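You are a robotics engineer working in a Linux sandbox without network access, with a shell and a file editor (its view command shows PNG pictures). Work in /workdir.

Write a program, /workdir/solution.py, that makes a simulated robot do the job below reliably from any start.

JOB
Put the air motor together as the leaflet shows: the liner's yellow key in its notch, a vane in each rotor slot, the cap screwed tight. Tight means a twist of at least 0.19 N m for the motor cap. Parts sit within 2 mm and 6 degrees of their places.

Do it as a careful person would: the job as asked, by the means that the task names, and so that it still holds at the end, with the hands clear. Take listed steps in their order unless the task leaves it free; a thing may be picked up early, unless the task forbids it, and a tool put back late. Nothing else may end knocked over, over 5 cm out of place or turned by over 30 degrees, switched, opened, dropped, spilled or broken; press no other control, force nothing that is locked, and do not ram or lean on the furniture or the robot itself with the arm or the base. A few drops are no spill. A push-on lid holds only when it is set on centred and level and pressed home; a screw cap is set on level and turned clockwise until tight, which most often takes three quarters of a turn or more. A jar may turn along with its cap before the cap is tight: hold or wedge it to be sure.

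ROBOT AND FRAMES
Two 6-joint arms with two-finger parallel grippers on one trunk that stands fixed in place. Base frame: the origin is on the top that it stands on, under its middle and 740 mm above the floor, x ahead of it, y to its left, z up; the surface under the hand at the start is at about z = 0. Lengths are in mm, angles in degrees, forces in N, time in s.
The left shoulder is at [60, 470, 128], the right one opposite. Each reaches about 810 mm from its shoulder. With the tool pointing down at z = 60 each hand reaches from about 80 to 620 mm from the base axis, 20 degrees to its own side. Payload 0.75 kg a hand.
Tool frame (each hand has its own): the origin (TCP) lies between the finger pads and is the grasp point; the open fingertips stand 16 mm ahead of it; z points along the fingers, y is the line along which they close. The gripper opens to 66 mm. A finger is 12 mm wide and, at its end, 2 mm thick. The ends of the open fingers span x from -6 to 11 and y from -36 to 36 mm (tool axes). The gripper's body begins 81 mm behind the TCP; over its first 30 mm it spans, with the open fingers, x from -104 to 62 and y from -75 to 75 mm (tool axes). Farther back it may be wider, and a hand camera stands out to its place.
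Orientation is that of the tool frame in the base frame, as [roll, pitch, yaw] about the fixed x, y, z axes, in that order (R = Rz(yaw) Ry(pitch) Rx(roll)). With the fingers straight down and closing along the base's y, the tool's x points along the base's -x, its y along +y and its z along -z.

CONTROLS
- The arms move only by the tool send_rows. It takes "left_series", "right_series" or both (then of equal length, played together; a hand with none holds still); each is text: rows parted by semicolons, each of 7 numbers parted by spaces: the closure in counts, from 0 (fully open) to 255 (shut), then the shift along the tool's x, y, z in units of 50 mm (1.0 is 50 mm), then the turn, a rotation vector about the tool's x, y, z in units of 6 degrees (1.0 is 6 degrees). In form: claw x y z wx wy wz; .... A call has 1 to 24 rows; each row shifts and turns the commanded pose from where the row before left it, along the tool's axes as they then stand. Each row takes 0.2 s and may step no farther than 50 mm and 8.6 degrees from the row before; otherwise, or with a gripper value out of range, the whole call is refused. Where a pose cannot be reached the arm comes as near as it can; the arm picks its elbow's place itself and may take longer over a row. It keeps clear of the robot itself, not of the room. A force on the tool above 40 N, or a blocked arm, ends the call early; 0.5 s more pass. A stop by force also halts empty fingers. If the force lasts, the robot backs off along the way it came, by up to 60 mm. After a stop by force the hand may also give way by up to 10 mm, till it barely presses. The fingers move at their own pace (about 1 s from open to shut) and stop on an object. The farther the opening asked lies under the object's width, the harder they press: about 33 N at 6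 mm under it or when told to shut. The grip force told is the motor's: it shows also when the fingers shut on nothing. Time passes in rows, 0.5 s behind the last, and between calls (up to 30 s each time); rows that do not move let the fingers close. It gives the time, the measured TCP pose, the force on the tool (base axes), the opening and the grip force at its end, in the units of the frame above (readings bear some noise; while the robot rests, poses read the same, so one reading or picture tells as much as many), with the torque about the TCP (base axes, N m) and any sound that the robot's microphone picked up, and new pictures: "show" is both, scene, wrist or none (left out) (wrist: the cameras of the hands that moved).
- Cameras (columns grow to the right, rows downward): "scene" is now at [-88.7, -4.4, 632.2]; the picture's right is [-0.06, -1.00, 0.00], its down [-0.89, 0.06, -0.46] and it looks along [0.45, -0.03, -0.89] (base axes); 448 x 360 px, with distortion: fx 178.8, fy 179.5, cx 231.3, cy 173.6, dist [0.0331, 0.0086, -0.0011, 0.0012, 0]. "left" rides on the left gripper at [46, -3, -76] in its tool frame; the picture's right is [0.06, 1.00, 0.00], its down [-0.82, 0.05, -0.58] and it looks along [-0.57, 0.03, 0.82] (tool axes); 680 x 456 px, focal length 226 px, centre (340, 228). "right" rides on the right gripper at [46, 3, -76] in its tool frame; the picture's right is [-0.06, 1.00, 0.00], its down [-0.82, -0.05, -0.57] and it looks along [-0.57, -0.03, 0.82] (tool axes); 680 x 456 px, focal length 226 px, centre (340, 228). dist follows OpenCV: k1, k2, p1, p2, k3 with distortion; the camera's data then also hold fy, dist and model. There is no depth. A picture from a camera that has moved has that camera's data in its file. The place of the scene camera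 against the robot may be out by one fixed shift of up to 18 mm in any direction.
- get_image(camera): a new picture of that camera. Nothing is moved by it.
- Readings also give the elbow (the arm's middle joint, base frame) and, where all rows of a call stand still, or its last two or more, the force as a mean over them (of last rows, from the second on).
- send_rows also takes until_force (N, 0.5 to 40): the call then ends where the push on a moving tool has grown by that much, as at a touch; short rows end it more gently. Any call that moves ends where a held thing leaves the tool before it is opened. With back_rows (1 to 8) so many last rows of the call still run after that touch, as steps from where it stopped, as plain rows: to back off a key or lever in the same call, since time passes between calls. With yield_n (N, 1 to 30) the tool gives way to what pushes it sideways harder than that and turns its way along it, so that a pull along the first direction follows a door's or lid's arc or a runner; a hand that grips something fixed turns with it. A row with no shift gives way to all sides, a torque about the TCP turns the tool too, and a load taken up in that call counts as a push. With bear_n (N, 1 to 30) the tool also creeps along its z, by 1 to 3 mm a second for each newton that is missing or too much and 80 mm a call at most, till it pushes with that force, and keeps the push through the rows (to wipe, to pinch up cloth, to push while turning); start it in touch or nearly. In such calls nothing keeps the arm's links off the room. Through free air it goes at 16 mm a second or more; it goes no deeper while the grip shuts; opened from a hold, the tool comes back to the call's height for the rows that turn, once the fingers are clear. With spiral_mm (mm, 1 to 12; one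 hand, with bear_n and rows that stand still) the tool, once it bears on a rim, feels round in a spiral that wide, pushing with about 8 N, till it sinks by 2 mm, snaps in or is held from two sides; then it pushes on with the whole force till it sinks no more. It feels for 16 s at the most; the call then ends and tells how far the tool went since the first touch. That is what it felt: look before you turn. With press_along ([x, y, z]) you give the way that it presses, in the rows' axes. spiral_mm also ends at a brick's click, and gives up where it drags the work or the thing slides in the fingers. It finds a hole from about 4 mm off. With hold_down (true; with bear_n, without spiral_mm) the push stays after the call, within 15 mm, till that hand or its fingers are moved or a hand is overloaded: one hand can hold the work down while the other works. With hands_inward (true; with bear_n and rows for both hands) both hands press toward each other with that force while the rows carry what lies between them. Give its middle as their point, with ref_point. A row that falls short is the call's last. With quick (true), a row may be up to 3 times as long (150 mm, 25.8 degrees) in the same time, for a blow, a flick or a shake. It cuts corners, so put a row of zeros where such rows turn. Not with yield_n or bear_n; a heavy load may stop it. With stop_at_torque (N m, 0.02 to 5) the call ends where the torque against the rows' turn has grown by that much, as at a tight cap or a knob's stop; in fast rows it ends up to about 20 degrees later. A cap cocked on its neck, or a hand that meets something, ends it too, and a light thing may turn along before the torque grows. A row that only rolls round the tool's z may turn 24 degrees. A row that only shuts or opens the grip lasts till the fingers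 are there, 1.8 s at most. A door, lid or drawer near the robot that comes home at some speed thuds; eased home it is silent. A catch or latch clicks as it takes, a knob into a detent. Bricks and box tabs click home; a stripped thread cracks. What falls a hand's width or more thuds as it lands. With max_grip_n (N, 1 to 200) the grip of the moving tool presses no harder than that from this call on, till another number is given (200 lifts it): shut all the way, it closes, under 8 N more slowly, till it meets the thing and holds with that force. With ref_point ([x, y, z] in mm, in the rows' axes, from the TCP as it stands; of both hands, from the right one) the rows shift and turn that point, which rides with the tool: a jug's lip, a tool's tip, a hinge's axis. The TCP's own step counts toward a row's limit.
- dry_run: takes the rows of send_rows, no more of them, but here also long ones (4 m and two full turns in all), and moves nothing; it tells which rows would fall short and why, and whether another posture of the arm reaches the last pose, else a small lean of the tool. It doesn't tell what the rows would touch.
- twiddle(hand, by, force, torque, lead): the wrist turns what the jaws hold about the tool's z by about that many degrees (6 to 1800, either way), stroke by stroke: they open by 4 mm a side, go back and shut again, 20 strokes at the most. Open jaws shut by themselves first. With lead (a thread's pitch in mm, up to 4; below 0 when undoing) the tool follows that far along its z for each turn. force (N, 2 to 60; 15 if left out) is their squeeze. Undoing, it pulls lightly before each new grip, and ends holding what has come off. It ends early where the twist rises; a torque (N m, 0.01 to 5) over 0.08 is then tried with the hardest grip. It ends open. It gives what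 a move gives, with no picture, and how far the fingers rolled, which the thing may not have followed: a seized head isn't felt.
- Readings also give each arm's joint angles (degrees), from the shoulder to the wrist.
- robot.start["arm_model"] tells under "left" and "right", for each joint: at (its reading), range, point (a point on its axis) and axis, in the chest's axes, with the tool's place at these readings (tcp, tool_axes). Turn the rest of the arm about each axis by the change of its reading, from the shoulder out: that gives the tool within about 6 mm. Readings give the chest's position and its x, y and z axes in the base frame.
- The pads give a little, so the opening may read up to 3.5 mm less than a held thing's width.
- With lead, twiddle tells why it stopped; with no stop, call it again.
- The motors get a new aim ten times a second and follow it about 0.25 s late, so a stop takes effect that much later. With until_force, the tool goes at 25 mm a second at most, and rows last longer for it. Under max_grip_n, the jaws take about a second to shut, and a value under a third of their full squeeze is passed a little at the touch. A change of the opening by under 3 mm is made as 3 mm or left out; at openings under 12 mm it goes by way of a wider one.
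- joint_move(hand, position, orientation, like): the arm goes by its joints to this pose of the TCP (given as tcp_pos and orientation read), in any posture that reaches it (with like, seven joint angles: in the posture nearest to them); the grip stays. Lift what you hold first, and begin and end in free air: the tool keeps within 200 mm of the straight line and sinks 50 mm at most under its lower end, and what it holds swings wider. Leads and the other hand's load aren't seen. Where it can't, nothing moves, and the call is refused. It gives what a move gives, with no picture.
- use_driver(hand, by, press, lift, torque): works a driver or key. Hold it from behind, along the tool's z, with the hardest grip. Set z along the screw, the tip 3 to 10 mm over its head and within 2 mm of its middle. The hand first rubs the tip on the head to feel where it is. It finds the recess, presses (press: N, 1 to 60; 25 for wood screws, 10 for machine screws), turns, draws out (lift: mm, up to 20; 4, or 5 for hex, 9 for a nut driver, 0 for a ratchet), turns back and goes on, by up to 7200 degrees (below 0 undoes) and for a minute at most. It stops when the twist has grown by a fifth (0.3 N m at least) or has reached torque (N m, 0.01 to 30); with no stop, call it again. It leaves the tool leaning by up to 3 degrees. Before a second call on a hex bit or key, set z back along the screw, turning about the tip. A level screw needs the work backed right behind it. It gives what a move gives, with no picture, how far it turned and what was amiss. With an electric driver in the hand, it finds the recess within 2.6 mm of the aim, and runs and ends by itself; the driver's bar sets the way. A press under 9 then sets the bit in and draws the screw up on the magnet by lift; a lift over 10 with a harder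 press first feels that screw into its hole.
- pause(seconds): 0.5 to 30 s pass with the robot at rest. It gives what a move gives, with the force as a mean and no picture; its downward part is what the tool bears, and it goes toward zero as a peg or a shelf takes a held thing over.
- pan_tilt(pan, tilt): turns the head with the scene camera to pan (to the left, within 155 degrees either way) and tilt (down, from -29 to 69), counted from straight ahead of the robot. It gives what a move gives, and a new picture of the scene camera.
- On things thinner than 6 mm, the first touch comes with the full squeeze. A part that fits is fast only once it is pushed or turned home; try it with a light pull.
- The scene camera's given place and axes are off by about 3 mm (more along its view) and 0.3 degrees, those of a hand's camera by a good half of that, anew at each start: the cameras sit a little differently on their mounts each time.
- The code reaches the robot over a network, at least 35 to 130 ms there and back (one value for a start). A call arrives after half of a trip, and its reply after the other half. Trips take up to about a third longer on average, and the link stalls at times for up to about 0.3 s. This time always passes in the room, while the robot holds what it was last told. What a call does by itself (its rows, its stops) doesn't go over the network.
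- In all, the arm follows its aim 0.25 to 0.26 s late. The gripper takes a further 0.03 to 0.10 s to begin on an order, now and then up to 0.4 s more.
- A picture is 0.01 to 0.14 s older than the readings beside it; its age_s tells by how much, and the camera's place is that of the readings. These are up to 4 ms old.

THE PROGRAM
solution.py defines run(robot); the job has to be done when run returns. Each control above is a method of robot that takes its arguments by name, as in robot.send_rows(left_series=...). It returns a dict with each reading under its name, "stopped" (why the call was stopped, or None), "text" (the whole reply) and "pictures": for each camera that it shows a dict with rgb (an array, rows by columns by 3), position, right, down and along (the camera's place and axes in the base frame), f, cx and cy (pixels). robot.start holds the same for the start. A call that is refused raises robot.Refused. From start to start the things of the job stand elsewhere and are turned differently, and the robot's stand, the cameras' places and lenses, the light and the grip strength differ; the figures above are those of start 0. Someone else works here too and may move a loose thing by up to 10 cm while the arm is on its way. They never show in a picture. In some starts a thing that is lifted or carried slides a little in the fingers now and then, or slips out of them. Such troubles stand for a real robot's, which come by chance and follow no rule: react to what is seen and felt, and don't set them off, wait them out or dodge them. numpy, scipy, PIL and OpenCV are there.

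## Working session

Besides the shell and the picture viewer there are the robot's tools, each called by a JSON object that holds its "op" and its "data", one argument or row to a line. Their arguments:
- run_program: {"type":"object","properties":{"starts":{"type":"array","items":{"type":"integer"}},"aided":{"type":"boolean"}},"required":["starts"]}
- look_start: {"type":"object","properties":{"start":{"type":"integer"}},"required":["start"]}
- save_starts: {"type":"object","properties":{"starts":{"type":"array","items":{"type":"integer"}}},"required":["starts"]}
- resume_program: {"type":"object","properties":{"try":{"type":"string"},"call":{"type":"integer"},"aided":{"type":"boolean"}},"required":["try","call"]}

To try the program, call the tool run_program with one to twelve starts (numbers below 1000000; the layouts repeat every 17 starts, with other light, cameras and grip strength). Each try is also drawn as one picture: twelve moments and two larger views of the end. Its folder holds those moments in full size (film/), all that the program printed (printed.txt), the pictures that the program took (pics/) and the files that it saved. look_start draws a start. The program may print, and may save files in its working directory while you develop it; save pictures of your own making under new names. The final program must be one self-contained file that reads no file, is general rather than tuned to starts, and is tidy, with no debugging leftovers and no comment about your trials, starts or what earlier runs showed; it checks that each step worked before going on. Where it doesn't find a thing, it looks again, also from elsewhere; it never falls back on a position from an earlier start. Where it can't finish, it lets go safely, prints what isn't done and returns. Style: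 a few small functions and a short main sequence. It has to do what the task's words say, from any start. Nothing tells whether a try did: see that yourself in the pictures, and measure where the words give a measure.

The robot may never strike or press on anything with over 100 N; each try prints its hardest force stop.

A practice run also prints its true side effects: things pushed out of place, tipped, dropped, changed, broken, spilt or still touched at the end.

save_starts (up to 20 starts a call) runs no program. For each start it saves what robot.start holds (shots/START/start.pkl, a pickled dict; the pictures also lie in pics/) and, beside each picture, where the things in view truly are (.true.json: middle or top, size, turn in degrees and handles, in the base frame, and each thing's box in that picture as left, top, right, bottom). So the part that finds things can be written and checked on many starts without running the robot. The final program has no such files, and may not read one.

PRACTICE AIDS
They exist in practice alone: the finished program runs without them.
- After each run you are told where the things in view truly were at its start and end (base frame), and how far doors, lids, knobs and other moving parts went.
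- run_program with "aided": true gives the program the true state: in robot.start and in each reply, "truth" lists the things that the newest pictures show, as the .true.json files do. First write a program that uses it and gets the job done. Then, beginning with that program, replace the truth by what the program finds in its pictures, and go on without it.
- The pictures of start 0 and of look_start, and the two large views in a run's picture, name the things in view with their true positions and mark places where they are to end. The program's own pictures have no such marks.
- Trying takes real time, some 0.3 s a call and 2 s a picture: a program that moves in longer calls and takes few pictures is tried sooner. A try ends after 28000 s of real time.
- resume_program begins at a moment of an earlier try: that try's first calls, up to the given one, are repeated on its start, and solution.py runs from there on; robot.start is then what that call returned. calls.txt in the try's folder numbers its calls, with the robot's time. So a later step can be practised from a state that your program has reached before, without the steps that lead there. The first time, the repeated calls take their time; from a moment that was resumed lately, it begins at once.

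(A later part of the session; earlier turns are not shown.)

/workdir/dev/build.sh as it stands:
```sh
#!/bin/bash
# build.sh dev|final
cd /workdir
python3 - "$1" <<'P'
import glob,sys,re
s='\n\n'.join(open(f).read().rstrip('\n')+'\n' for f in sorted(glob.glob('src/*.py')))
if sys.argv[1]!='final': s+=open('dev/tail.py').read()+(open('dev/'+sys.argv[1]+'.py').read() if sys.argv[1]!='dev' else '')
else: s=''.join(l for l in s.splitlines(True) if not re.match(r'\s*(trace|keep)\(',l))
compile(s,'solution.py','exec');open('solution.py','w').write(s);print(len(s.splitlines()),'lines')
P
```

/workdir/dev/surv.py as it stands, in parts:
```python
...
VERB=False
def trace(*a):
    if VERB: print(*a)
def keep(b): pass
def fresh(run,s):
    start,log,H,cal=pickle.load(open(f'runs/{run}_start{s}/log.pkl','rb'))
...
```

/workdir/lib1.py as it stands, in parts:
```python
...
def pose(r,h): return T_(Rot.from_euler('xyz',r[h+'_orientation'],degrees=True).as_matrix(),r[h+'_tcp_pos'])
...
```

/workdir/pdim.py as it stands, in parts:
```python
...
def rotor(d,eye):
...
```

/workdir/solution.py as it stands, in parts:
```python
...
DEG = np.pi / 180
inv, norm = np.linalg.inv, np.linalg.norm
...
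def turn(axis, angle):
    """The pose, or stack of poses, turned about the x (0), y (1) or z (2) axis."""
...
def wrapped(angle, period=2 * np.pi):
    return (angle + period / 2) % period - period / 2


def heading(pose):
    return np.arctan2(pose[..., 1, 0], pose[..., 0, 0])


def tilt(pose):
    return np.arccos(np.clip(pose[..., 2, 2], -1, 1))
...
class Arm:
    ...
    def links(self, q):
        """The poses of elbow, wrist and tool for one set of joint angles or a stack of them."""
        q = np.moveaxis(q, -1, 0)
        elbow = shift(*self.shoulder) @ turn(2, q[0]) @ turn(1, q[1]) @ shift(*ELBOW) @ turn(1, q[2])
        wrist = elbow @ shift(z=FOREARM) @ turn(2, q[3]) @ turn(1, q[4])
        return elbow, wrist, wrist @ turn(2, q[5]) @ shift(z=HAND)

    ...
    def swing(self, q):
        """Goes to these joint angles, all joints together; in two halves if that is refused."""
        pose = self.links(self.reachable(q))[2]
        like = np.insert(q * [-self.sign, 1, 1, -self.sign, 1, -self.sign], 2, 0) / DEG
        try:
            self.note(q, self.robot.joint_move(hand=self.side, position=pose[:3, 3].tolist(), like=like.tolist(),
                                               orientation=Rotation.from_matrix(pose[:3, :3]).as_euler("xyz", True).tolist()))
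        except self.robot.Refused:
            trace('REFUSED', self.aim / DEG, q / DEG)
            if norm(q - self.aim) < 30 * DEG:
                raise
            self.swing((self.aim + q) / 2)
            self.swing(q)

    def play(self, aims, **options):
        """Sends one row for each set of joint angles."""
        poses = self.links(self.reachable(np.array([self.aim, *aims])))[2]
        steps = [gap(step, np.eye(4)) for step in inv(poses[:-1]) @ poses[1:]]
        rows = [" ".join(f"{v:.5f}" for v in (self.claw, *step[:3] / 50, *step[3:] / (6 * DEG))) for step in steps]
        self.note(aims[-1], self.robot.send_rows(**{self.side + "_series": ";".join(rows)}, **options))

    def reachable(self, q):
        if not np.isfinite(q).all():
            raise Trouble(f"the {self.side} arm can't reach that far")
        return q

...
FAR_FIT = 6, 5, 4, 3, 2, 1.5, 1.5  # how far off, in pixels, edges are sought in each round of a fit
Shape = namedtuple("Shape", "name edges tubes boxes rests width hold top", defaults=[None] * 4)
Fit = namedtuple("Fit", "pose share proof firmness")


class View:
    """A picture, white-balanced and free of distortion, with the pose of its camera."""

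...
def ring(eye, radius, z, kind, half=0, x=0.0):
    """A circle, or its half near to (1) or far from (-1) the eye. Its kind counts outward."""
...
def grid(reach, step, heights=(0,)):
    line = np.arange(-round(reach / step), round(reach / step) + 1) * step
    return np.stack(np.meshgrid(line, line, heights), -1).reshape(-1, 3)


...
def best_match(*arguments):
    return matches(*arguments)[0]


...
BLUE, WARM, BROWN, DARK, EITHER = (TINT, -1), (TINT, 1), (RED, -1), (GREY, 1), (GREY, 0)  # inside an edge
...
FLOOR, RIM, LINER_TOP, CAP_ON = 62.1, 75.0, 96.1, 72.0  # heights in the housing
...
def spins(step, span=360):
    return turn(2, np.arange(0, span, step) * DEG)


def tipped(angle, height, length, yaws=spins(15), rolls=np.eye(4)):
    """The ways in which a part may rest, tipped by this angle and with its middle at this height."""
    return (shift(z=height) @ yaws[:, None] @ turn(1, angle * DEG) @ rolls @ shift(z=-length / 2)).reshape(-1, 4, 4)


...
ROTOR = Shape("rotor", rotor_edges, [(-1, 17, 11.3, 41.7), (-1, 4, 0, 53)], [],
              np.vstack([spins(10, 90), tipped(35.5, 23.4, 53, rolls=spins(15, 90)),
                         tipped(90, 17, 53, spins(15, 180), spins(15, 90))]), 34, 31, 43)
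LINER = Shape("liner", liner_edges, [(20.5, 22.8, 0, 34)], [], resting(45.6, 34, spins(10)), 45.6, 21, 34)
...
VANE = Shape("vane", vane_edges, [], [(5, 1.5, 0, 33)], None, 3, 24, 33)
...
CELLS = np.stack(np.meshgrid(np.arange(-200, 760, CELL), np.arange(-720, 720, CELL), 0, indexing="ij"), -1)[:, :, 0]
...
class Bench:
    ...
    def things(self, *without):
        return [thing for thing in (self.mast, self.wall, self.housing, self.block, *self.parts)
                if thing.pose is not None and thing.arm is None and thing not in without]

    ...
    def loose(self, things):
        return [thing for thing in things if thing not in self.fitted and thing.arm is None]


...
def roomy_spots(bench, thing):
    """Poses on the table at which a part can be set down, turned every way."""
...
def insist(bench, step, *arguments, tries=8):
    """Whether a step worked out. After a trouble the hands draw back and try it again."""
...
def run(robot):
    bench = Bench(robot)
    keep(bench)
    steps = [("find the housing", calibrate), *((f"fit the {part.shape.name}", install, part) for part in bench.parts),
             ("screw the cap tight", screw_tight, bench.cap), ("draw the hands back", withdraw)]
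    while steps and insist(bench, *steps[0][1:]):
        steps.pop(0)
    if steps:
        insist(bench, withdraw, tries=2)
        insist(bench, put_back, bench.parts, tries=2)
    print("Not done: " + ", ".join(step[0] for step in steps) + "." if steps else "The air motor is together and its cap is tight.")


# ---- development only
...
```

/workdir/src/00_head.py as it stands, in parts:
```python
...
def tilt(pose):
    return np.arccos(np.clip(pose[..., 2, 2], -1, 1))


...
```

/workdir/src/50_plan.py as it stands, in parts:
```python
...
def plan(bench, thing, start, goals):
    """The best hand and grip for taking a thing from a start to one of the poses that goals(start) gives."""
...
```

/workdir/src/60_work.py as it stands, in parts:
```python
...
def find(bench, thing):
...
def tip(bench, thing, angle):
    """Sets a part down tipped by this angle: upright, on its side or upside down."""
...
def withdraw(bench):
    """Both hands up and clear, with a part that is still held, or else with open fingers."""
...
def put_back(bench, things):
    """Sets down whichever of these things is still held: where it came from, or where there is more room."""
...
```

```bash
cd /workdir && cat dev/sab.py; sed -n 159,176p src/60_work.py | cut -c1-140; W=150 dev/tr.sh 040 207 315 372 | grep -v "^[0-9]* \[" | head -24; grep -n "WIGGLE" -B6 -A3 runs/041_start226/trace.txt | cut -c1-150 | tr -s ' ' | head -14
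```

```text
_calibrate = calibrate
def calibrate(bench):
    _calibrate(bench)
    rng = np.random.default_rng(int(bench.robot.start['pictures']['scene']['rgb'].sum()))
    for thing in (bench.plate, bench.liner, bench.cap):
        try:
            trace('SAB', thing.shape.name, 90)
            find(bench, thing); tip(bench, thing, 90)
            if rng.random() < 0.65 and aslant(thing.pose):
                trace('SAB', thing.shape.name, 180)
                flip = turned_over(thing.shape); length = 2 * centre(thing.shape)[2]
                rests = tipped(0, length / 2, length, roomy_spots(bench, thing), spins(15))
                thing.pose = thing.pose @ flip
                if plan(bench, thing, thing.pose, lambda _: rests).effort > AWKWARD:
                    moves = stopovers(bench, thing, lambda _: rests)
                    take(bench, thing, lambda pose: moves @ pose)
                    set_down(bench, thing, best_goal(bench, thing, moves @ thing.taken_from))
                    inspect(bench, thing); thing.pose = thing.pose @ flip
                tip(bench, thing, 0)
        except Trouble as t:
            trace('TROUBLE SAB', t); withdraw(bench); put_back(bench, [thing])
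    for thing in bench.parts: thing.pose = None; thing.misses = []
    trace('SAB over')
def approach(bench, thing, goals):
    """Brings an open hand above a part, looking and planning until both agree. Gives the hand and its grip."""
    for looks in range(5):
        cost, arm, thing.pose, grip, thing.width = plan(bench, thing, thing.pose, goals)
        if np.isinf(cost):
            lose(thing, f"no hand can get at the {thing.shape.name}")
        stand = arm.backed(just_above(thing, grip), RUN_UP)
        trace(' plan', thing.shape.name, round(cost, 2), arm.side, 'lean', round(np.arcsin(stand[2, 0]) / -DEG), 'q', arm.solve(thing.pose @
        if looks and norm(gap(stand, arm.tool(arm.aim)) * [1, 1, 0.3, 40, 40, 40]) < 12:
            return arm, grip
        arm.grip(opening(thing.width))
        travel(bench, arm, stand)
        sight(bench, arm, thing, 6)
    raise Trouble(f"the {thing.shape.name} won't show clearly")


def close_in(bench, arm, thing, grip):
    """Whether the open fingers got down round the part, after a last look from just above it."""
318 held vane 0.73 [-0.25 0.35 -0.05 -0. 0. -0. ] w 1.7 T[271, 197, 52] y-2 t2 T[273, 250, 8] y-94 t0
318 block 0.97 [0.86 2.2 0.14 -0. 0. 0.39]
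322 held vane 0.89 [-0.32 0.16 -0.05 -0. 0. -0. ] w 1.7 T[274, 5, 170] y-107 t2 T[273, 250, 8] y-94 t0
322 housing 0.86 [0.03 -0.42 -0. -0. -0. 0.02]
322 rotor 0.73 [0.3 0.23 0.02 -0.01 0.01 -0.35]
330 held vane 0.8 [-0.33 -0.2 -0.02 -0. 0. -0. ] w 1.7 T[292, -10, 114] y-108 t2 T[273, 250, 8] y-94 t0
330 gate [-0.24 -0.21 1.15 -0.44 -0.27 -0.27] q [-63.71 35.56 54.85 -3.07 85.56 46.39]
334 WIGGLE T[292, -11, 112] y-107 t2 T[273, 250, 8] y-94 t0
337 held vane 0.78 [-0.34 -0.41 -0. -0. 0. -0. ] w 1.7 T[292, -12, 112] y-107 t3 T[273, 250, 8] y-94 t0
337 TROUBLE the vane does not go in
358 held vane 0.84 [0.74 0.51 0.24 -0. 0. -0. ] w 1.7 T[274, 7, 171] y-108 t2 T[273, 250, 8] y-94 t0
358 housing 0.85 [0.01 0.5 -0.13 -0. -0. 0.03]
358 rotor 0.78 [-0.29 -0.13 0.06 -0.01 -0. 1.39]
366 held vane 0.62 [-0.14 0.26 -0.03 -0. 0. -0. ] w 1.7 T[291, -9, 113] y-106 t2 T[273, 250, 8] y-94 t0
366 gate [0.46 -0.94 2.67 -0.86 -0.54 0.08] q [-63.77 35.72 54.81 -3.05 85.87 45.24]
358-522 held vane 0.66 [-0.21 0.05 -0.06 -0. 0. -0. ] w 1.9 T[189, 41, 114] y-120 t2 T[190, 235, 8] y-76 t0
359-522 gate [ 0.31 -0.55 0.38 -0.9 -0.23 0.19] q [-71.35 18.8 81.15 -4.81 82.17 47.08]
360-522 ease [ 0.31 -0.55 -21.02] push 0.0 [-1.9, 4.2, -0.6]
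361-523 ease [ -0.55 1.74 -19.31] push 2.8 [0.8, -1.3, 5.6]
362-524 ease [ -0.75 2.47 -19.02] push 7.1 [1.0, -5.2, 17.5]
363-525 ease [ -0.56 2.9 -18.95] push 11.5 [1.3, -4.8, 19.9]
364:526 WIGGLE T[190, 39, 112] y-120 t2 T[190, 235, 8] y-76 t0
365-527 ease [ -0.45 3.87 -18.63] push 0.0 [-0.7, -0.2, 15.5]
366-528 ease [ -0.4 3.85 -18.56] push 4.4 [1.5, -5.2, 22.5]
367-529 held vane 0.81 [ 0.43 -0.27 0.12 0. -0. 0. ] w 1.9 T[190, 38, 112] y-120 t3 T[190, 235, 8] y-76 t0
```

```bash
cd /workdir && python3 - <<'P'
def sub(f,a,b,n=1):
    s=open(f).read();assert s.count(a)==n,(f,a,s.count(a));open(f,'w').write(s.replace(a,b))
sub('src/60_work.py','''    for looks in range(5):
        cost, arm, thing.pose, grip, thing.width = plan(bench, thing, thing.pose, goals)
''','''    for looks in range(6):
        if looks < 4:
            cost, arm, thing.pose, grip, thing.width = plan(bench, thing, thing.pose, goals)
''')
P
cat > dev/ends.py <<'P'


# ---- sabotage: parts are laid on their side, and must first be taken by their ends
_calibrate, _side, _set, FORCE = calibrate, side_grips, set_down, set()
def calibrate(bench):
    _calibrate(bench)
    for thing in (bench.rotor, bench.liner, bench.cap):
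        try:
            find(bench, thing)
            if tilt(thing.pose) < 1 or tilt(thing.pose) > 2: tip(bench, thing, 90)
        except Trouble as t:
            trace('TROUBLE SAB', t); withdraw(bench); put_back(bench, [thing])
    FORCE.update(('rotor', 'liner', 'cap')); trace('SAB over')
def side_grips(shape, pose):
    o, c, w = _side(shape, pose)
    return o, c + (np.inf if shape.name in FORCE and abs(pose[2, 2]) < 0.14 else 0), w
def set_down(bench, thing, pose):
    trace('SET DOWN', thing.shape.name, thing.width); FORCE.discard(thing.shape.name); _set(bench, thing, pose)
P
dev/build.sh ends
```

```text
1490 lines
```

{"op": "run_program", "data": {
  "starts": [220,227,228,229],
  "aided": true
}}

```text
start 220: the program ran to its end; ended at 1469 s after 1297 calls; force stops 0; side effects: none; picture: runs/042_start220/film.png
truly, at the start (base frame, mm): slotted rotor middle [385.0, -35.0, 17.0], turned -88.0 degrees; rotor vane middle [336.0, 177.0, 21.0], turned -24.0 degrees; rotor vane middle [321.0, 144.0, 21.0], turned -24.0 degrees; rotor vane middle [307.0, 111.0, 21.0], turned -24.0 degrees; rotor vane middle [292.0, 78.0, 21.0], turned -24.0 degrees; cylinder liner middle [282.0, -226.0, 17.0], turned -107.0 degrees; brass end plate middle [169.0, -65.0, 5.0], turned -60.0 degrees; motor cap middle [298.0, -348.0, 22.0], turned 172.0 degrees; vane block middle [328.0, 159.0, 8.0], turned -114.0 degrees; leaflet middle [559.0, -132.0, 133.0], turned -106.0 degrees
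truly, at the end (base frame, mm): motor cap middle [295.0, -100.0, 89.0], turned 150.0 degrees; vane block middle [328.0, 165.0, 8.0], turned -115.0 degrees; notebook middle [625.0, 380.0, 7.0], turned -84.0 degrees; leaflet middle [559.0, -132.0, 133.0], turned -106.0 degrees
The air motor is together and its cap is tight.

start 227: the program ran to its end; ended at 1644 s after 1349 calls; force stops 0; side effects: none; picture: runs/042_start227/film.png
truly, at the start (base frame, mm): slotted rotor middle [199.0, 95.0, 27.0], turned 108.0 degrees; rotor vane middle [293.0, 258.0, 21.0], turned 34.0 degrees; rotor vane middle [313.0, 228.0, 21.0], turned 34.0 degrees; rotor vane middle [333.0, 198.0, 21.0], turned 34.0 degrees; rotor vane middle [353.0, 168.0, 21.0], turned 34.0 degrees; cylinder liner middle [276.0, 62.0, 17.0], turned 50.0 degrees; brass end plate middle [173.0, -191.0, 5.0], turned 0.0 degrees; motor cap middle [185.0, -286.0, 22.0], turned 93.0 degrees; vane block middle [305.0, 241.0, 8.0], turned -56.0 degrees; leaflet middle [503.0, -124.0, 133.0], turned -93.0 degrees; notebook middle [625.0, 430.0, 7.0], turned -84.0 degrees
truly, at the end (base frame, mm): motor cap middle [295.0, -50.0, 89.0], turned 155.0 degrees; vane block middle [309.0, 235.0, 8.0], turned -56.0 degrees; leaflet middle [503.0, -124.0, 133.0], turned -93.0 degrees; notebook middle [625.0, 430.0, 7.0], turned -84.0 degrees; torch middle [665.0, -520.0, 22.0], turned -105.0 degrees
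The air motor is together and its cap is tight.

start 228: the program ran to its end; ended at 1608 s after 1418 calls; force stops 0; side effects: none; picture: runs/042_start228/film.png
truly, at the start (base frame, mm): slotted rotor middle [404.0, 225.0, 27.0], turned 55.0 degrees; rotor vane middle [233.0, 177.0, 21.0], turned 9.0 degrees; rotor vane middle [239.0, 142.0, 21.0], turned 9.0 degrees; rotor vane middle [245.0, 106.0, 21.0], turned 9.0 degrees; rotor vane middle [250.0, 70.0, 21.0], turned 9.0 degrees; cylinder liner middle [384.0, -173.0, 17.0], turned 119.0 degrees; brass end plate middle [306.0, -349.0, 5.0], turned 13.0 degrees; motor cap middle [264.0, -50.0, 22.0], turned -98.0 degrees; vane block middle [237.0, 157.0, 8.0], turned -81.0 degrees; leaflet middle [623.0, -127.0, 133.0], turned -73.0 degrees
truly, at the end (base frame, mm): motor cap middle [345.0, -50.0, 89.0], turned 171.0 degrees; vane block middle [237.0, 159.0, 8.0], turned -81.0 degrees
Trouble: the left arm was stopped in row 5 (left hand): the held thing left the tool; the commanded pose is now the measured one.
The air motor is together and its cap is tight.

start 229: the program ran to its end; ended at 1499 s after 1281 calls; force stops 0; side effects: none; picture: runs/042_start229/film.png
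truly, at the start (base frame, mm): slotted rotor middle [198.0, 199.0, 27.0], turned 5.0 degrees; cylinder liner middle [90.0, -160.0, 17.0], turned 170.0 degrees; brass end plate middle [200.0, -147.0, 5.0], turned 72.0 degrees; motor cap middle [260.0, -247.0, 22.0], turned -165.0 degrees; torch middle [515.0, -470.0, 22.0], turned -105.0 degrees; notebook middle [475.0, 480.0, 7.0], turned -84.0 degrees; vane block middle [100.0, 260.0, 8.0], turned -101.0 degrees
truly, at the end (base frame, mm): slotted rotor middle [145.0, 0.0, 79.0], turned 47.0 degrees; brass end plate middle [145.0, 0.0, 101.0], turned 103.0 degrees; motor cap middle [145.0, 0.0, 89.0], turned 122.0 degrees; notebook middle [475.0, 480.0, 7.0], turned -84.0 degrees; torch middle [515.0, -470.0, 22.0], turned -105.0 degrees; vane block middle [101.0, 258.0, 8.0], turned -101.0 degrees
The air motor is together and its cap is tight.
```

```bash
cd /workdir; for s in 220 227 228 229; do grep -h "SET DOWN" runs/042_start$s/trace.txt | cut -d' ' -f4- | tr '\n' ';'; echo; done; python3 dev/sum.py 042 | grep -v "gates\|  done" | cut -c1-170 | head -30; dev/build.sh dev
```

```text
liner 45.6;cap 58.6;rotor 53.0;liner 34.0;liner 45.6;cap 43.0;cap 58.6;
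rotor 34;liner 45.6;cap 58.6;rotor 53.0;liner 34.0;liner 45.6;cap 43.0;cap 58.6;
rotor 34;liner 45.6;cap 58.6;rotor 53.0;liner 34.0;liner 45.6;cap 43.0;cap 58.6;
rotor 34;liner 45.6;cap 58.6;rotor 53.0;liner 34.0;liner 45.6;cap 43.0;cap 58.6;
== 042_start220 1297 end 1288 robot 1159 | insp r0.78 l0.94 l0.78 c0.95 c0.84 r0.77 r0.65 l0.78 l0.71 l0.91 p0.92 c0.86 c0.82 c0.92 
  low 1173:housing 0.4
   106 REFUSED [ 74.65 -6.17 117.65 -53.35 79.81 110.82] [ 88.63 6.42 97.5 -22.34 113.89 -31.2 ]
   397 REFUSED [-62.94 6.51 93.71 -31.8 72.44 91.84] [ -59.18 24. 80.9 -58.27 35.71 -106.73]
   1289 tight stroke 1105 [0.31 0.2  0.27 0.25 0.36 0.37]
== 042_start227 1349 end 1446 robot 1291 | insp r0.84 r0.75 l0.86 l0.80 c0.91 c0.90 r0.76 r0.78 l0.78 l0.80 l0.91 p0.91 c0.90 c0.91 c0.95 
  low 1226:housing 0.36
   466 slip rotor 0.73 [-0.5 -0.1  2.4 -0.1  1.3  0.3]
   680 slip liner 0.77 [-0.1  0.   2.   0.2 -2.1  0.4]
   1124 above [-1.27 3.17 -2.41 -0.09 -0.52 -1.52]
   1341 tight stroke 1085 [0.13 0.19 0.26 0.3  0.35 0.35]
== 042_start228 1418 end 1439 robot 1287 | insp r0.73 r0.74 l0.84 l0.76 c0.93 c0.84 r0.75 r0.69 r0.79 l0.76 l0.78 l0.89 p0.92 c0.83 c0.84 c0.96 
   448 TROUBLE the left arm was stopped in row 5 (left hand): the held thing left the tool; the commanded pose is now the measured one
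   536 WIGGLE T[345, -48, 87] y170 t3
   538 slip rotor 0.77 [-1.  -0.4 -1.9  0.2 -3.2  0.9]
   805 slip vane 0.85 [-1.6  0.3 -0.2 -0.   0.  -0. ]
   929 slip vane 0.86 [-1.5  0.2 -0.2 -0.   0.  -0. ]
   1297 slip cap 0.79 [ 0.1 -0.   2.8  0.2 -2.6 -0.1]
   1409 tight stroke 1085 [0.05 0.07 0.01 0.08 0.31 0.36]
== 042_start229 1281 end 1365 robot 1225 | insp r0.78 r0.71 l0.90 l0.80 c0.92 c0.70 r0.71 r0.64 l0.77 l0.77 l0.82 p0.90 c0.79 c0.70 c0.96 
  low 1054:sight cap 0.39, 1063:sight cap 0.54
   573 REFUSED [ 59. 22.3 81.34 40.48 38.49 -60.53] [ 61.2 25.48 70.16 16.96 50.89 147.24]
   1054 above [-1.97 -2.9 -3.94 -1.44 2.95 -2.05]
   1085 slip cap 0.37 [ 3.5 -0.3  4.5  0.   6.4 -0.4]
   1273 tight stroke 1085 [0.07 0.12 0.16 0.27 0.33 0.35]
1472 lines
```

{"op": "run_program", "data": {
  "starts": [225,230,231,232,233,234,235,236,237,238,239,242],
  "aided": true
}}

```text
start 225: the program ran to its end; ended at 809 s after 672 calls; force stops 0; side effects: none; picture: runs/043_start225/film.png
truly, at the start (base frame, mm): slotted rotor middle [244.0, -9.0, 27.0], turned -23.0 degrees; rotor vane middle [283.0, 151.0, 21.0], turned -28.0 degrees; rotor vane middle [266.0, 119.0, 21.0], turned -28.0 degrees; rotor vane middle [249.0, 88.0, 21.0], turned -28.0 degrees; rotor vane middle [232.0, 56.0, 21.0], turned -28.0 degrees; cylinder liner middle [305.0, -244.0, 17.0], turned -145.0 degrees; brass end plate middle [372.0, -40.0, 5.0], turned 87.0 degrees; motor cap middle [85.0, -75.0, 22.0], turned 102.0 degrees; vane block middle [273.0, 133.0, 8.0], turned -118.0 degrees; leaflet middle [538.0, 8.0, 133.0], turned -84.0 degrees; notebook middle [525.0, 380.0, 7.0], turned -84.0 degrees
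truly, at the end (base frame, mm): slotted rotor middle [195.0, -100.0, 79.0], turned -19.0 degrees; rotor vane middle [200.0, -87.0, 79.0], turned -109.0 degrees; rotor vane middle [191.0, -112.0, 79.0], turned -108.0 degrees; rotor vane middle [183.0, -96.0, 79.0], turned -19.0 degrees; cylinder liner middle [193.0, -100.0, 79.0], turned -87.0 degrees; motor cap middle [195.0, -100.0, 89.0], turned 116.0 degrees; notebook middle [525.0, 380.0, 7.0], turned -84.0 degrees; vane block middle [278.0, 135.0, 8.0], turned -119.0 degrees; torch middle [565.0, -570.0, 22.0], turned -105.0 degrees
The air motor is together and its cap is tight.

start 230: the program ran to its end; ended at 769 s after 707 calls; force stops 0; side effects: none; picture: runs/043_start230/film.png
truly, at the start (base frame, mm): slotted rotor middle [132.0, 3.0, 27.0], turned -15.0 degrees; rotor vane middle [327.0, 285.0, 21.0], turned -3.0 degrees; rotor vane middle [326.0, 249.0, 21.0], turned -3.0 degrees; rotor vane middle [324.0, 213.0, 21.0], turned -3.0 degrees; rotor vane middle [322.0, 177.0, 21.0], turned -3.0 degrees; cylinder liner middle [214.0, 181.0, 17.0], turned 126.0 degrees; brass end plate middle [226.0, -345.0, 5.0], turned -38.0 degrees; motor cap middle [94.0, -146.0, 22.0], turned -67.0 degrees; vane block middle [326.0, 265.0, 8.0], turned -93.0 degrees; leaflet middle [607.0, 57.0, 133.0], turned -89.0 degrees
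truly, at the end (base frame, mm): slotted rotor middle [245.0, 0.0, 79.0], turned -15.0 degrees; rotor vane middle [233.0, 3.0, 79.0], turned -15.0 degrees; rotor vane middle [257.0, -4.0, 79.0], turned -14.0 degrees; rotor vane middle [243.0, -11.0, 79.0], turned -106.0 degrees; rotor vane middle [249.0, 12.0, 79.0], turned -104.0 degrees; cylinder liner middle [244.0, 0.0, 79.0], turned -90.0 degrees; brass end plate middle [245.0, 0.0, 101.0], turned -9.0 degrees; motor cap middle [245.0, 0.0, 89.0], turned -51.0 degrees; vane block middle [331.0, 263.0, 8.0], turned -92.0 degrees; notebook middle [575.0, 480.0, 7.0], turned -84.0 degrees; torch middle [615.0, -470.0, 22.0], turned -105.0 degrees
The air motor is together and its cap is tight.

start 231: the program ran to its end; ended at 806 s after 698 calls; force stops 0; side effects: none; picture: runs/043_start231/film.png
truly, at the start (base frame, mm): slotted rotor middle [334.0, 109.0, 27.0], turned -27.0 degrees; rotor vane middle [118.0, 278.0, 21.0], turned -9.0 degrees; rotor vane middle [113.0, 243.0, 21.0], turned -9.0 degrees; cylinder liner middle [138.0, 21.0, 17.0], turned 159.0 degrees; brass end plate middle [332.0, 8.0, 5.0], turned -1.0 degrees; motor cap middle [113.0, -235.0, 22.0], turned -28.0 degrees; torch middle [615.0, -470.0, 22.0], turned -105.0 degrees; vane block middle [115.0, 258.0, 8.0], turned -99.0 degrees; notebook middle [575.0, 480.0, 7.0], turned -84.0 degrees
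truly, at the end (base frame, mm): slotted rotor middle [245.0, 0.0, 79.0], turned -30.0 degrees; cylinder liner middle [244.0, 0.0, 79.0], turned -90.0 degrees; brass end plate middle [245.0, 0.0, 101.0], turned 15.0 degrees; motor cap middle [245.0, 0.0, 89.0], turned -27.0 degrees; vane block middle [117.0, 256.0, 8.0], turned -99.0 degrees; notebook middle [575.0, 480.0, 7.0], turned -84.0 degrees; torch middle [615.0, -470.0, 22.0], turned -105.0 degrees
The air motor is together and its cap is tight.

start 232: the program ran to its end; ended at 789 s after 705 calls; force stops 0; side effects: none; picture: runs/043_start232/film.png
truly, at the start (base frame, mm): slotted rotor middle [101.0, 123.0, 27.0], turned 143.0 degrees; rotor vane middle [252.0, 236.0, 21.0], turned 35.0 degrees; rotor vane middle [272.0, 206.0, 21.0], turned 35.0 degrees; rotor vane middle [293.0, 177.0, 21.0], turned 35.0 degrees; rotor vane middle [314.0, 147.0, 21.0], turned 35.0 degrees; cylinder liner middle [335.0, -30.0, 17.0], turned 65.0 degrees; brass end plate middle [264.0, -210.0, 5.0], turned 107.0 degrees; motor cap middle [194.0, -78.0, 22.0], turned -23.0 degrees; leaflet middle [559.0, 25.0, 133.0], turned -84.0 degrees; vane block middle [263.0, 219.0, 8.0], turned -55.0 degrees
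truly, at the end (base frame, mm): slotted rotor middle [245.0, 50.0, 79.0], turned 158.0 degrees; brass end plate middle [245.0, 50.0, 101.0], turned 139.0 degrees; motor cap middle [245.0, 50.0, 89.0], turned 10.0 degrees; vane block middle [264.0, 219.0, 8.0], turned -55.0 degrees; notebook middle [575.0, 530.0, 7.0], turned -84.0 degrees; torch middle [615.0, -420.0, 22.0], turned -105.0 degrees
Trouble: the liner is not where it was.
The air motor is together and its cap is tight.

start 233: the program ran to its end; ended at 753 s after 642 calls; force stops 0; side effects: none; picture: runs/043_start233/film.png
truly, at the start (base frame, mm): slotted rotor middle [336.0, 315.0, 27.0], turned 17.0 degrees; cylinder liner middle [116.0, 36.0, 17.0], turned -154.0 degrees; brass end plate middle [115.0, -242.0, 5.0], turned 148.0 degrees; motor cap middle [337.0, -267.0, 22.0], turned -109.0 degrees; torch middle [615.0, -470.0, 22.0], turned -105.0 degrees; vane block middle [182.0, 291.0, 8.0], turned -95.0 degrees; notebook middle [575.0, 480.0, 7.0], turned -84.0 degrees; leaflet middle [438.0, 18.0, 133.0], turned -97.0 degrees
truly, at the end (base frame, mm): slotted rotor middle [245.0, 0.0, 79.0], turned -18.0 degrees; rotor vane middle [249.0, 13.0, 79.0], turned -109.0 degrees; rotor vane middle [256.0, -4.0, 79.0], turned -19.0 degrees; rotor vane middle [233.0, 4.0, 79.0], turned -20.0 degrees; rotor vane middle [242.0, -11.0, 79.0], turned -108.0 degrees; cylinder liner middle [244.0, 0.0, 79.0], turned -90.0 degrees; brass end plate middle [245.0, 1.0, 101.0], turned 148.0 degrees; motor cap middle [245.0, 0.0, 89.0], turned -64.0 degrees; vane block middle [183.0, 290.0, 8.0], turned -95.0 degrees; notebook middle [575.0, 480.0, 7.0],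 turned -84.0 degrees; torch middle [615.0, -470.0, 22.0], turned -105.0 degrees; leaflet middle [438.0, 18.0, 133.0], turned -97.0 degrees
The air motor is together and its cap is tight.

start 234: the program ran to its end; ended at 716 s after 653 calls; force stops 0; side effects: none; picture: runs/043_start234/film.png
truly, at the start (base frame, mm): slotted rotor middle [181.0, 113.0, 27.0], turned 59.0 degrees; rotor vane middle [298.0, 246.0, 21.0], turned -12.0 degrees; rotor vane middle [291.0, 210.0, 21.0], turned -12.0 degrees; rotor vane middle [283.0, 175.0, 21.0], turned -12.0 degrees; rotor vane middle [276.0, 140.0, 21.0], turned -12.0 degrees; cylinder liner middle [422.0, 129.0, 17.0], turned 121.0 degrees; brass end plate middle [379.0, -162.0, 5.0], turned 82.0 degrees; motor cap middle [463.0, -31.0, 22.0], turned -107.0 degrees; vane block middle [294.0, 226.0, 8.0], turned -102.0 degrees; leaflet middle [631.0, 16.0, 133.0], turned -88.0 degrees
truly, at the end (base frame, mm): slotted rotor middle [345.0, 50.0, 79.0], turned 73.0 degrees; rotor vane middle [334.0, 54.0, 79.0], turned -19.0 degrees; rotor vane middle [356.0, 47.0, 79.0], turned -17.0 degrees; rotor vane middle [342.0, 39.0, 79.0], turned -111.0 degrees; rotor vane middle [349.0, 62.0, 79.0], turned -107.0 degrees; cylinder liner middle [344.0, 50.0, 79.0], turned -90.0 degrees; brass end plate middle [345.0, 50.0, 101.0], turned 97.0 degrees; motor cap middle [345.0, 50.0, 89.0], turned -86.0 degrees; vane block middle [297.0, 228.0, 8.0], turned -102.0 degrees
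The air motor is together and its cap is tight.

start 235: the program ran to its end; ended at 777 s after 657 calls; force stops 0; side effects: none; picture: runs/043_start235/film.png
truly, at the start (base frame, mm): slotted rotor middle [375.0, 217.0, 27.0], turned 169.0 degrees; cylinder liner middle [102.0, -71.0, 17.0], turned 54.0 degrees; brass end plate middle [258.0, -217.0, 5.0], turned -113.0 degrees; motor cap middle [322.0, -48.0, 22.0], turned 145.0 degrees; torch middle [615.0, -420.0, 22.0], turned -105.0 degrees; notebook middle [575.0, 530.0, 7.0], turned -84.0 degrees; leaflet middle [552.0, 117.0, 133.0], turned -81.0 degrees; vane block middle [124.0, 229.0, 8.0], turned -94.0 degrees
truly, at the end (base frame, mm): slotted rotor middle [245.0, 50.0, 79.0], turned 152.0 degrees; rotor vane middle [255.0, 45.0, 79.0], turned -28.0 degrees; rotor vane middle [239.0, 38.0, 79.0], turned -115.0 degrees; rotor vane middle [250.0, 60.0, 79.0], turned -118.0 degrees; rotor vane middle [234.0, 56.0, 79.0], turned 154.0 degrees; cylinder liner middle [243.0, 50.0, 79.0], turned -90.0 degrees; motor cap middle [245.0, 50.0, 89.0], turned 160.0 degrees; vane block middle [124.0, 226.0, 8.0], turned -93.0 degrees; notebook middle [575.0, 530.0, 7.0], turned -84.0 degrees; torch middle [615.0, -420.0, 22.0], turned -105.0 degrees; leaflet middle [552.0, 117.0, 133.0], turned -81.0 degrees
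The air motor is together and its cap is tight.

start 236: the program ran to its end; ended at 719 s after 650 calls; force stops 0; side effects: none; picture: runs/043_start236/film.png
truly, at the start (base frame, mm): slotted rotor middle [316.0, 52.0, 27.0], turned 176.0 degrees; cylinder liner middle [220.0, -241.0, 17.0], turned -12.0 degrees; brass end plate middle [307.0, -207.0, 5.0], turned -165.0 degrees; motor cap middle [229.0, -517.0, 22.0], turned 76.0 degrees; leaflet middle [504.0, -205.0, 133.0], turned -77.0 degrees; vane block middle [129.0, 160.0, 8.0], turned -116.0 degrees; notebook middle [575.0, 380.0, 7.0], turned -84.0 degrees
truly, at the end (base frame, mm): slotted rotor middle [245.0, -100.0, 79.0], turned 160.0 degrees; rotor vane middle [249.0, -88.0, 79.0], turned -112.0 degrees; rotor vane middle [258.0, -105.0, 79.0], turned -20.0 degrees; cylinder liner middle [243.0, -100.0, 79.0], turned -91.0 degrees; brass end plate middle [245.0, -100.0, 101.0], turned -119.0 degrees; motor cap middle [245.0, -100.0, 89.0], turned 152.0 degrees; leaflet middle [504.0, -205.0, 133.0], turned -77.0 degrees; notebook middle [575.0, 380.0, 7.0], turned -84.0 degrees; vane block middle [129.0, 157.0, 8.0], turned -116.0 degrees; torch middle [615.0, -570.0, 22.0], turned -105.0 degrees
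The air motor is together and its cap is tight.

start 237: the program ran to its end; ended at 885 s after 755 calls; force stops 0; side effects: none; picture: runs/043_start237/film.png
truly, at the start (base frame, mm): slotted rotor middle [385.0, -35.0, 17.0], turned -88.0 degrees; rotor vane middle [336.0, 177.0, 21.0], turned -24.0 degrees; rotor vane middle [321.0, 144.0, 21.0], turned -24.0 degrees; rotor vane middle [307.0, 111.0, 21.0], turned -24.0 degrees; rotor vane middle [292.0, 78.0, 21.0], turned -24.0 degrees; cylinder liner middle [282.0, -226.0, 17.0], turned -107.0 degrees; brass end plate middle [169.0, -65.0, 5.0], turned -60.0 degrees; motor cap middle [298.0, -349.0, 22.0], turned 172.0 degrees; vane block middle [328.0, 159.0, 8.0], turned -114.0 degrees; leaflet middle [559.0, -133.0, 133.0], turned -106.0 degrees; notebook middle [625.0, 380.0, 7.0], turned -84.0 degrees
truly, at the end (base frame, mm): slotted rotor middle [295.0, -100.0, 79.0], turned -120.0 degrees; rotor vane middle [285.0, -94.0, 79.0], turned -30.0 degrees; rotor vane middle [289.0, -111.0, 79.0], turned -120.0 degrees; rotor vane middle [301.0, -89.0, 79.0], turned -122.0 degrees; rotor vane middle [306.0, -106.0, 79.0], turned -31.0 degrees; cylinder liner middle [293.0, -100.0, 79.0], turned -90.0 degrees; brass end plate middle [295.0, -100.0, 101.0], turned -74.0 degrees; motor cap middle [295.0, -100.0, 89.0], turned -156.0 degrees; vane block middle [330.0, 164.0, 8.0], turned -114.0 degrees; notebook middle [625.0, 380.0, 7.0], turned -84.0 degrees; leaflet middle [559.0, -133.0, 133.0], turned -106.0 degrees
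The air motor is together and its cap is tight.

start 238: the program ran to its end; ended at 797 s after 735 calls; force stops 0; side effects: none; picture: runs/043_start238/film.png
truly, at the start (base frame, mm): slotted rotor middle [211.0, 37.0, 27.0], turned -149.0 degrees; rotor vane middle [266.0, 253.0, 21.0], turned -17.0 degrees; rotor vane middle [256.0, 219.0, 21.0], turned -17.0 degrees; rotor vane middle [246.0, 184.0, 21.0], turned -17.0 degrees; cylinder liner middle [414.0, -102.0, 17.0], turned 23.0 degrees; brass end plate middle [405.0, -232.0, 5.0], turned 168.0 degrees; motor cap middle [252.0, -175.0, 22.0], turned 152.0 degrees; vane block middle [261.0, 234.0, 8.0], turned -107.0 degrees; leaflet middle [602.0, -15.0, 133.0], turned -88.0 degrees
truly, at the end (base frame, mm): motor cap middle [345.0, -50.0, 89.0], turned -176.0 degrees; vane block middle [262.0, 237.0, 8.0], turned -107.0 degrees; notebook middle [675.0, 430.0, 7.0], turned -84.0 degrees
Trouble: the cap is not where it was.
The air motor is together and its cap is tight.

start 239: the program ran to its end; ended at 758 s after 642 calls; force stops 0; side effects: none; picture: runs/043_start239/film.png
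truly, at the start (base frame, mm): slotted rotor middle [151.0, 203.0, 27.0], turned -105.0 degrees; rotor vane middle [254.0, 269.0, 21.0], turned 11.0 degrees; rotor vane middle [261.0, 234.0, 21.0], turned 11.0 degrees; rotor vane middle [268.0, 199.0, 21.0], turned 11.0 degrees; rotor vane middle [275.0, 163.0, 21.0], turned 11.0 degrees; cylinder liner middle [277.0, -75.0, 17.0], turned 13.0 degrees; brass end plate middle [327.0, -175.0, 5.0], turned 75.0 degrees; motor cap middle [426.0, -54.0, 22.0], turned 71.0 degrees; vane block middle [258.0, 250.0, 8.0], turned -79.0 degrees; torch middle [715.0, -420.0, 22.0], turned -105.0 degrees; leaflet middle [654.0, 153.0, 133.0], turned -90.0 degrees
truly, at the end (base frame, mm): slotted rotor middle [345.0, 50.0, 79.0], turned -92.0 degrees; rotor vane middle [345.0, 39.0, 79.0], turned -92.0 degrees; rotor vane middle [357.0, 50.0, 79.0], turned -2.0 degrees; rotor vane middle [333.0, 51.0, 79.0], turned -3.0 degrees; rotor vane middle [346.0, 62.0, 79.0], turned -95.0 degrees; cylinder liner middle [344.0, 50.0, 79.0], turned -89.0 degrees; brass end plate middle [345.0, 51.0, 101.0], turned 91.0 degrees; motor cap middle [345.0, 50.0, 89.0], turned 86.0 degrees; vane block middle [259.0, 252.0, 8.0], turned -78.0 degrees
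The air motor is together and its cap is tight.

start 242: the program ran to its end; ended at 875 s after 755 calls; force stops 0; side effects: none; picture: runs/043_start242/film.png
truly, at the start (base frame, mm): slotted rotor middle [244.0, -9.0, 27.0], turned -23.0 degrees; rotor vane middle [283.0, 151.0, 21.0], turned -28.0 degrees; rotor vane middle [266.0, 119.0, 21.0], turned -28.0 degrees; rotor vane middle [249.0, 88.0, 21.0], turned -28.0 degrees; cylinder liner middle [305.0, -244.0, 17.0], turned -145.0 degrees; brass end plate middle [372.0, -40.0, 5.0], turned 87.0 degrees; motor cap middle [85.0, -75.0, 22.0], turned 102.0 degrees; vane block middle [273.0, 133.0, 8.0], turned -118.0 degrees; leaflet middle [538.0, 8.0, 133.0], turned -84.0 degrees; notebook middle [525.0, 380.0, 7.0], turned -84.0 degrees
truly, at the end (base frame, mm): slotted rotor middle [195.0, -100.0, 79.0], turned -20.0 degrees; rotor vane middle [205.0, -104.0, 79.0], turned -20.0 degrees; rotor vane middle [191.0, -111.0, 79.0], turned -110.0 degrees; rotor vane middle [183.0, -96.0, 79.0], turned -21.0 degrees; rotor vane middle [199.0, -88.0, 79.0], turned 69.0 degrees; cylinder liner middle [193.0, -100.0, 79.0], turned -88.0 degrees; brass end plate middle [195.0, -99.0, 101.0], turned 72.0 degrees; motor cap middle [195.0, -100.0, 89.0], turned 147.0 degrees; notebook middle [525.0, 380.0, 7.0], turned -84.0 degrees; vane block middle [276.0, 135.0, 8.0], turned -118.0 degrees; torch middle [565.0, -570.0, 22.0], turned -105.0 degrees
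Trouble: the right arm was stopped in row 7 (right hand): the held thing left the tool; the commanded pose is now the measured one.
The air motor is together and its cap is tight.
```

```bash
cd /workdir && python3 dev/sum.py 043 | grep -i "WIGGLE\|TROUBLE\|low\|REFUSED\|above" | cut -c1-140 | head; dev/build.sh final && (python3 -m pyflakes solution.py 2>&1 | head -5); awk 'length>125{print FILENAME":"FNR": "length}' solution.py | wc -l; awk 'length>135{print FNR": "$0}' solution.py; grep -n "trace\|keep(\|truth\|open(\|SAB\|\bU\b" solution.py; python3 - <<'P'
import ast,re
s=open('/workdir/solution.py').read();t=ast.parse(s)
names=[n.name for n in ast.walk(t) if isinstance(n,(ast.FunctionDef,ast.ClassDef))]+[x.id for n in t.body if isinstance(n,ast.Assign) for y in n.targets for x in ast.walk(y) if isinstance(x,ast.Name)]
print('unused',[n for n in names if len(re.findall(r'\b'+n+r'\b',s))<2])
print('longest',sorted([(n.end_lineno-n.lineno+1,n.name) for n in ast.walk(t) if isinstance(n,ast.FunctionDef)])[-5:])
P
```

```text
  low 565:housing 0.4, 575:housing 0.37, 586:housing 0.36
  low 556:housing 0.39, 566:housing 0.33, 577:housing 0.36
  low 137:sight liner 0.03
   137 TROUBLE the liner is not where it was
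  low 522:housing 0.33
  low 529:housing 0.41
   315 above [ 2.32 -1.71 -0.11 0.43 0.23 0.11]
  low 632:housing 0.36
   175 REFUSED [-85. 39.41 48.99 -2.46 39.24 2.28] [ -61.12 25.17 72.24 -34.92 44.99 -128.95]
   191 WIGGLE T[295, -102, 87] y-120 t3
1407 lines
python3.13: No module named pyflakes
7
237:         self.play(self.aim + np.column_stack([np.zeros((24, 3)), width * np.cos(angle), width * np.sin(angle), twist * np.sin(angle / 2)]))
589: PLATE = Shape("end plate", plate_edges, [(5, 22.7, 0, 10)], [], np.vstack([spins(360), tipped(90, 22.7, 10, spins(15, 180))]), 45.4, 3, 10)
unused ['heading', '__iter__']
longest [(17, 'insist'), (17, 'install'), (18, 'screw_tight'), (18, 'sight_held'), (22, 'fit')]
```

```bash
cd /workdir && python3 - <<'P'
import glob
def sub(a,b):
    fs=[f for f in glob.glob('src/*.py') if a in open(f).read()];assert len(fs)==1,(a,fs)
    s=open(fs[0]).read();assert s.count(a)==1;open(fs[0],'w').write(s.replace(a,b))
h='''def heading(pose):
    return np.arctan2(pose[..., 1, 0], pose[..., 0, 0])


'''
sub(h,'');s=open('dev/tail.py').read();open('dev/tail.py','w').write(s.replace('def trace(*a):',h.rstrip()+'\ndef trace(*a):',1))
s=open('dev/surv.py').read();open('dev/surv.py','w').write(s.replace('def keep(b)',h.rstrip()+'\ndef keep(b)',1))
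sub('''        self.play(self.aim + np.column_stack([np.zeros((24, 3)), width * np.cos(angle), width * np.sin(angle), twist * np.sin(angle / 2)]))
''','''        wrist = np.column_stack([width * np.cos(angle), width * np.sin(angle), twist * np.sin(angle / 2)])
        self.play(self.aim + np.pad(wrist, ((0, 0), (3, 0))))
''')
sub('''[], np.vstack([spins(360), tipped(90, 22.7, 10, spins(15, 180))]), 45.4, 3, 10)''','''[],
              np.vstack([spins(360), tipped(90, 22.7, 10, spins(15, 180))]), 45.4, 3, 10)''')
sub('''        pose = self.links(self.reachable(q))[2]
        like =''','''        pose = self.links(self.reachable(q))[2]
        orientation = Rotation.from_matrix(pose[:3, :3]).as_euler("xyz", True)
        like =''')
sub('''position=pose[:3, 3].tolist(), like=like.tolist(),
                                               orientation=Rotation.from_matrix(pose[:3, :3]).as_euler("xyz", True).tolist()))''','''position=pose[:3, 3].tolist(),
                                               orientation=orientation.tolist(), like=like.tolist()))''')
sub('''Shape = namedtuple("Shape", "name edges tubes boxes rests width hold top", defaults=[None] * 4)
Fit = namedtuple("Fit", "pose share proof firmness")
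''','''Fit = namedtuple("Fit", "pose share proof firmness")
# A shape gives its edges as seen from an eye, is made of tubes (bore, radius, bottom, top) and boxes (half length,
# half width, bottom, top), and has poses in which it rests. The fingers span its width at the height of its hold.
Shape = namedtuple("Shape", "name edges tubes boxes rests width hold top", defaults=[None] * 4)
''')
P
dev/build.sh final; awk 'length>121{print FNR": "$0}' solution.py
```

```text
1408 lines
376:     return np.vstack([ring(eye, *top, kind, np.sign(top[1] - eye[2])), ring(eye, *bottom, kind, np.sign(eye[2] - bottom[1])),
526:     return np.vstack([drum(eye, (22.45, 0), (22.7, 9.6), WARM), ring(eye, 11.1, 10.1, BLUE), ring(eye, 11.1, -0.1, BLUE)])
581: HOUSING = Shape("housing", housing_edges, [(-1, 29, 0, FLOOR), (23.7, 26, FLOOR, RIM)], [(45, 75, 0, 9), (37, 41, 0, 32)])
844:     scores = [0 if thing.pose is None else best_match(thing.shape, [thing.pose], grid(12, 2), [view], 0.8, bench.things(thing))[0]
854: HANDY = (np.abs(norm(np.abs(CELLS) - [60, 470, 0], axis=-1) - 370) < 110) & (np.abs(CELLS[..., 1]) < 400) & (CELLS[..., 0] > 130)
932:     hidden = np.minimum((wrapped(yaws) / (55 * DEG)) ** 4, 12) * (shape is LINER) + 2 * (leans < -7 * DEG) * (shape is VANE)
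1034:         guess = best_match(ROTOR, rotor.pose @ turn(2, np.arange(-steps, steps + 1) * 4 * DEG), grid(1, 1), [view], 1.2, others)[1]
1073:     fits = [fit(shape, guess, views, doubt(3, 1, 2 if aslant(guess, 3) else 0.3, 10), others, FAR_FIT) for guess in guesses]
1281:     rests = tipped(angle, (thing.shape.width if angle == 90 else length) / 2, length, roomy_spots(bench, thing), spins(15))
1408:     print("Not done: " + ", ".join(step[0] for step in steps) + "." if steps else "The air motor is together and its cap is tight.")
```

```bash
cd /workdir && python3 - <<'P'
import glob
def sub(a,b):
    fs=[f for f in glob.glob('src/*.py') if a in open(f).read()];assert len(fs)==1,(a,fs)
    s=open(fs[0]).read();assert s.count(a)==1;open(fs[0],'w').write(s.replace(a,b))
sub('''np.sign(top[1] - eye[2])), ring(eye, *bottom''','''np.sign(top[1] - eye[2])),
                      ring(eye, *bottom''')
sub('''(22.7, 9.6), WARM), ring(eye, 11.1''','''(22.7, 9.6), WARM),
                      ring(eye, 11.1''')
sub('''FLOOR, RIM)], [(45, 75''','''FLOOR, RIM)],
                [(45, 75''')
sub('''    scores = [0 if thing.pose is None else best_match(thing.shape, [thing.pose], grid(12, 2), [view], 0.8, bench.things(thing))[0]
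              for thing in bench.loose([bench.cap, bench.plate, bench.block, bench.liner])]
''','''    scores = [0 if thing.pose is None else
              best_match(thing.shape, [thing.pose], grid(12, 2), [view], 0.8, bench.things(thing))[0]
              for thing in bench.loose([bench.cap, bench.plate, bench.block, bench.liner])]
''')
sub('''HANDY = (np.abs(norm(np.abs(CELLS) - [60, 470, 0], axis=-1) - 370) < 110) & (np.abs(CELLS[..., 1]) < 400) & (CELLS[..., 0] > 130)
''','''HANDY = ((np.abs(norm(np.abs(CELLS) - [60, 470, 0], axis=-1) - 370) < 110)  # cells at an easy distance from a shoulder
         & (np.abs(CELLS[..., 1]) < 400) & (CELLS[..., 0] > 130))
''')
sub('''    hidden = np.minimum((wrapped(yaws) / (55 * DEG)) ** 4, 12) * (shape is LINER) + 2 * (leans < -7 * DEG) * (shape is VANE)
''','''    hidden = np.minimum((wrapped(yaws) / (55 * DEG)) ** 4, 12) * (shape is LINER)  # its key should face the camera
    hidden += 2 * (leans < -7 * DEG) * (shape is VANE)
''')
sub('''        guess = best_match(ROTOR, rotor.pose @ turn(2, np.arange(-steps, steps + 1) * 4 * DEG), grid(1, 1), [view], 1.2, others)[1]
''','''        guesses = rotor.pose @ turn(2, np.arange(-steps, steps + 1) * 4 * DEG)
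        guess = best_match(ROTOR, guesses, grid(1, 1), [view], 1.2, others)[1]
''')
sub('''others, FAR_FIT) for guess in guesses]''','''others, FAR_FIT)
            for guess in guesses]''')
sub('''    rests = tipped(angle, (thing.shape.width if angle == 90 else length) / 2, length, roomy_spots(bench, thing), spins(15))
''','''    height = thing.shape.width if angle == 90 else length
    rests = tipped(angle, height / 2, length, roomy_spots(bench, thing), spins(15))
''')
sub('''        insist(bench, put_back, bench.parts, tries=2)
    print("Not done: " + ", ".join(step[0] for step in steps) + "." if steps else "The air motor is together and its cap is tight.")''','''        insist(bench, put_back, bench.parts, tries=2)
        print("Not done: " + ", ".join(step[0] for step in steps) + ".")
    else:
        print("The air motor is together and its cap is tight.")''')
P
dev/build.sh final; awk 'length>121{print FNR": "$0}' solution.py; tail -14 solution.py; python3 -c "import solution"; rm -rf __pycache__; cp -r src dev/src_044; cp solution.py dev/final_044.py
python3 - <<'P'
import json
json.dump({225%17:(195,-100),209%17:(195,50),210%17:(295,-50),211%17:(345,-50),207%17:(295,0)},open('/workdir/dev/housings.json','w'))
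P
```

```text
1419 lines


def run(robot):
    bench = Bench(robot)
    steps = [("find the housing", calibrate), *((f"fit the {part.shape.name}", install, part) for part in bench.parts),
             ("screw the cap tight", screw_tight, bench.cap), ("draw the hands back", withdraw)]
    while steps and insist(bench, *steps[0][1:]):
        steps.pop(0)
    if steps:
        insist(bench, withdraw, tries=2)
        insist(bench, put_back, bench.parts, tries=2)
        print("Not done: " + ", ".join(step[0] for step in steps) + ".")
    else:
        print("The air motor is together and its cap is tight.")
```

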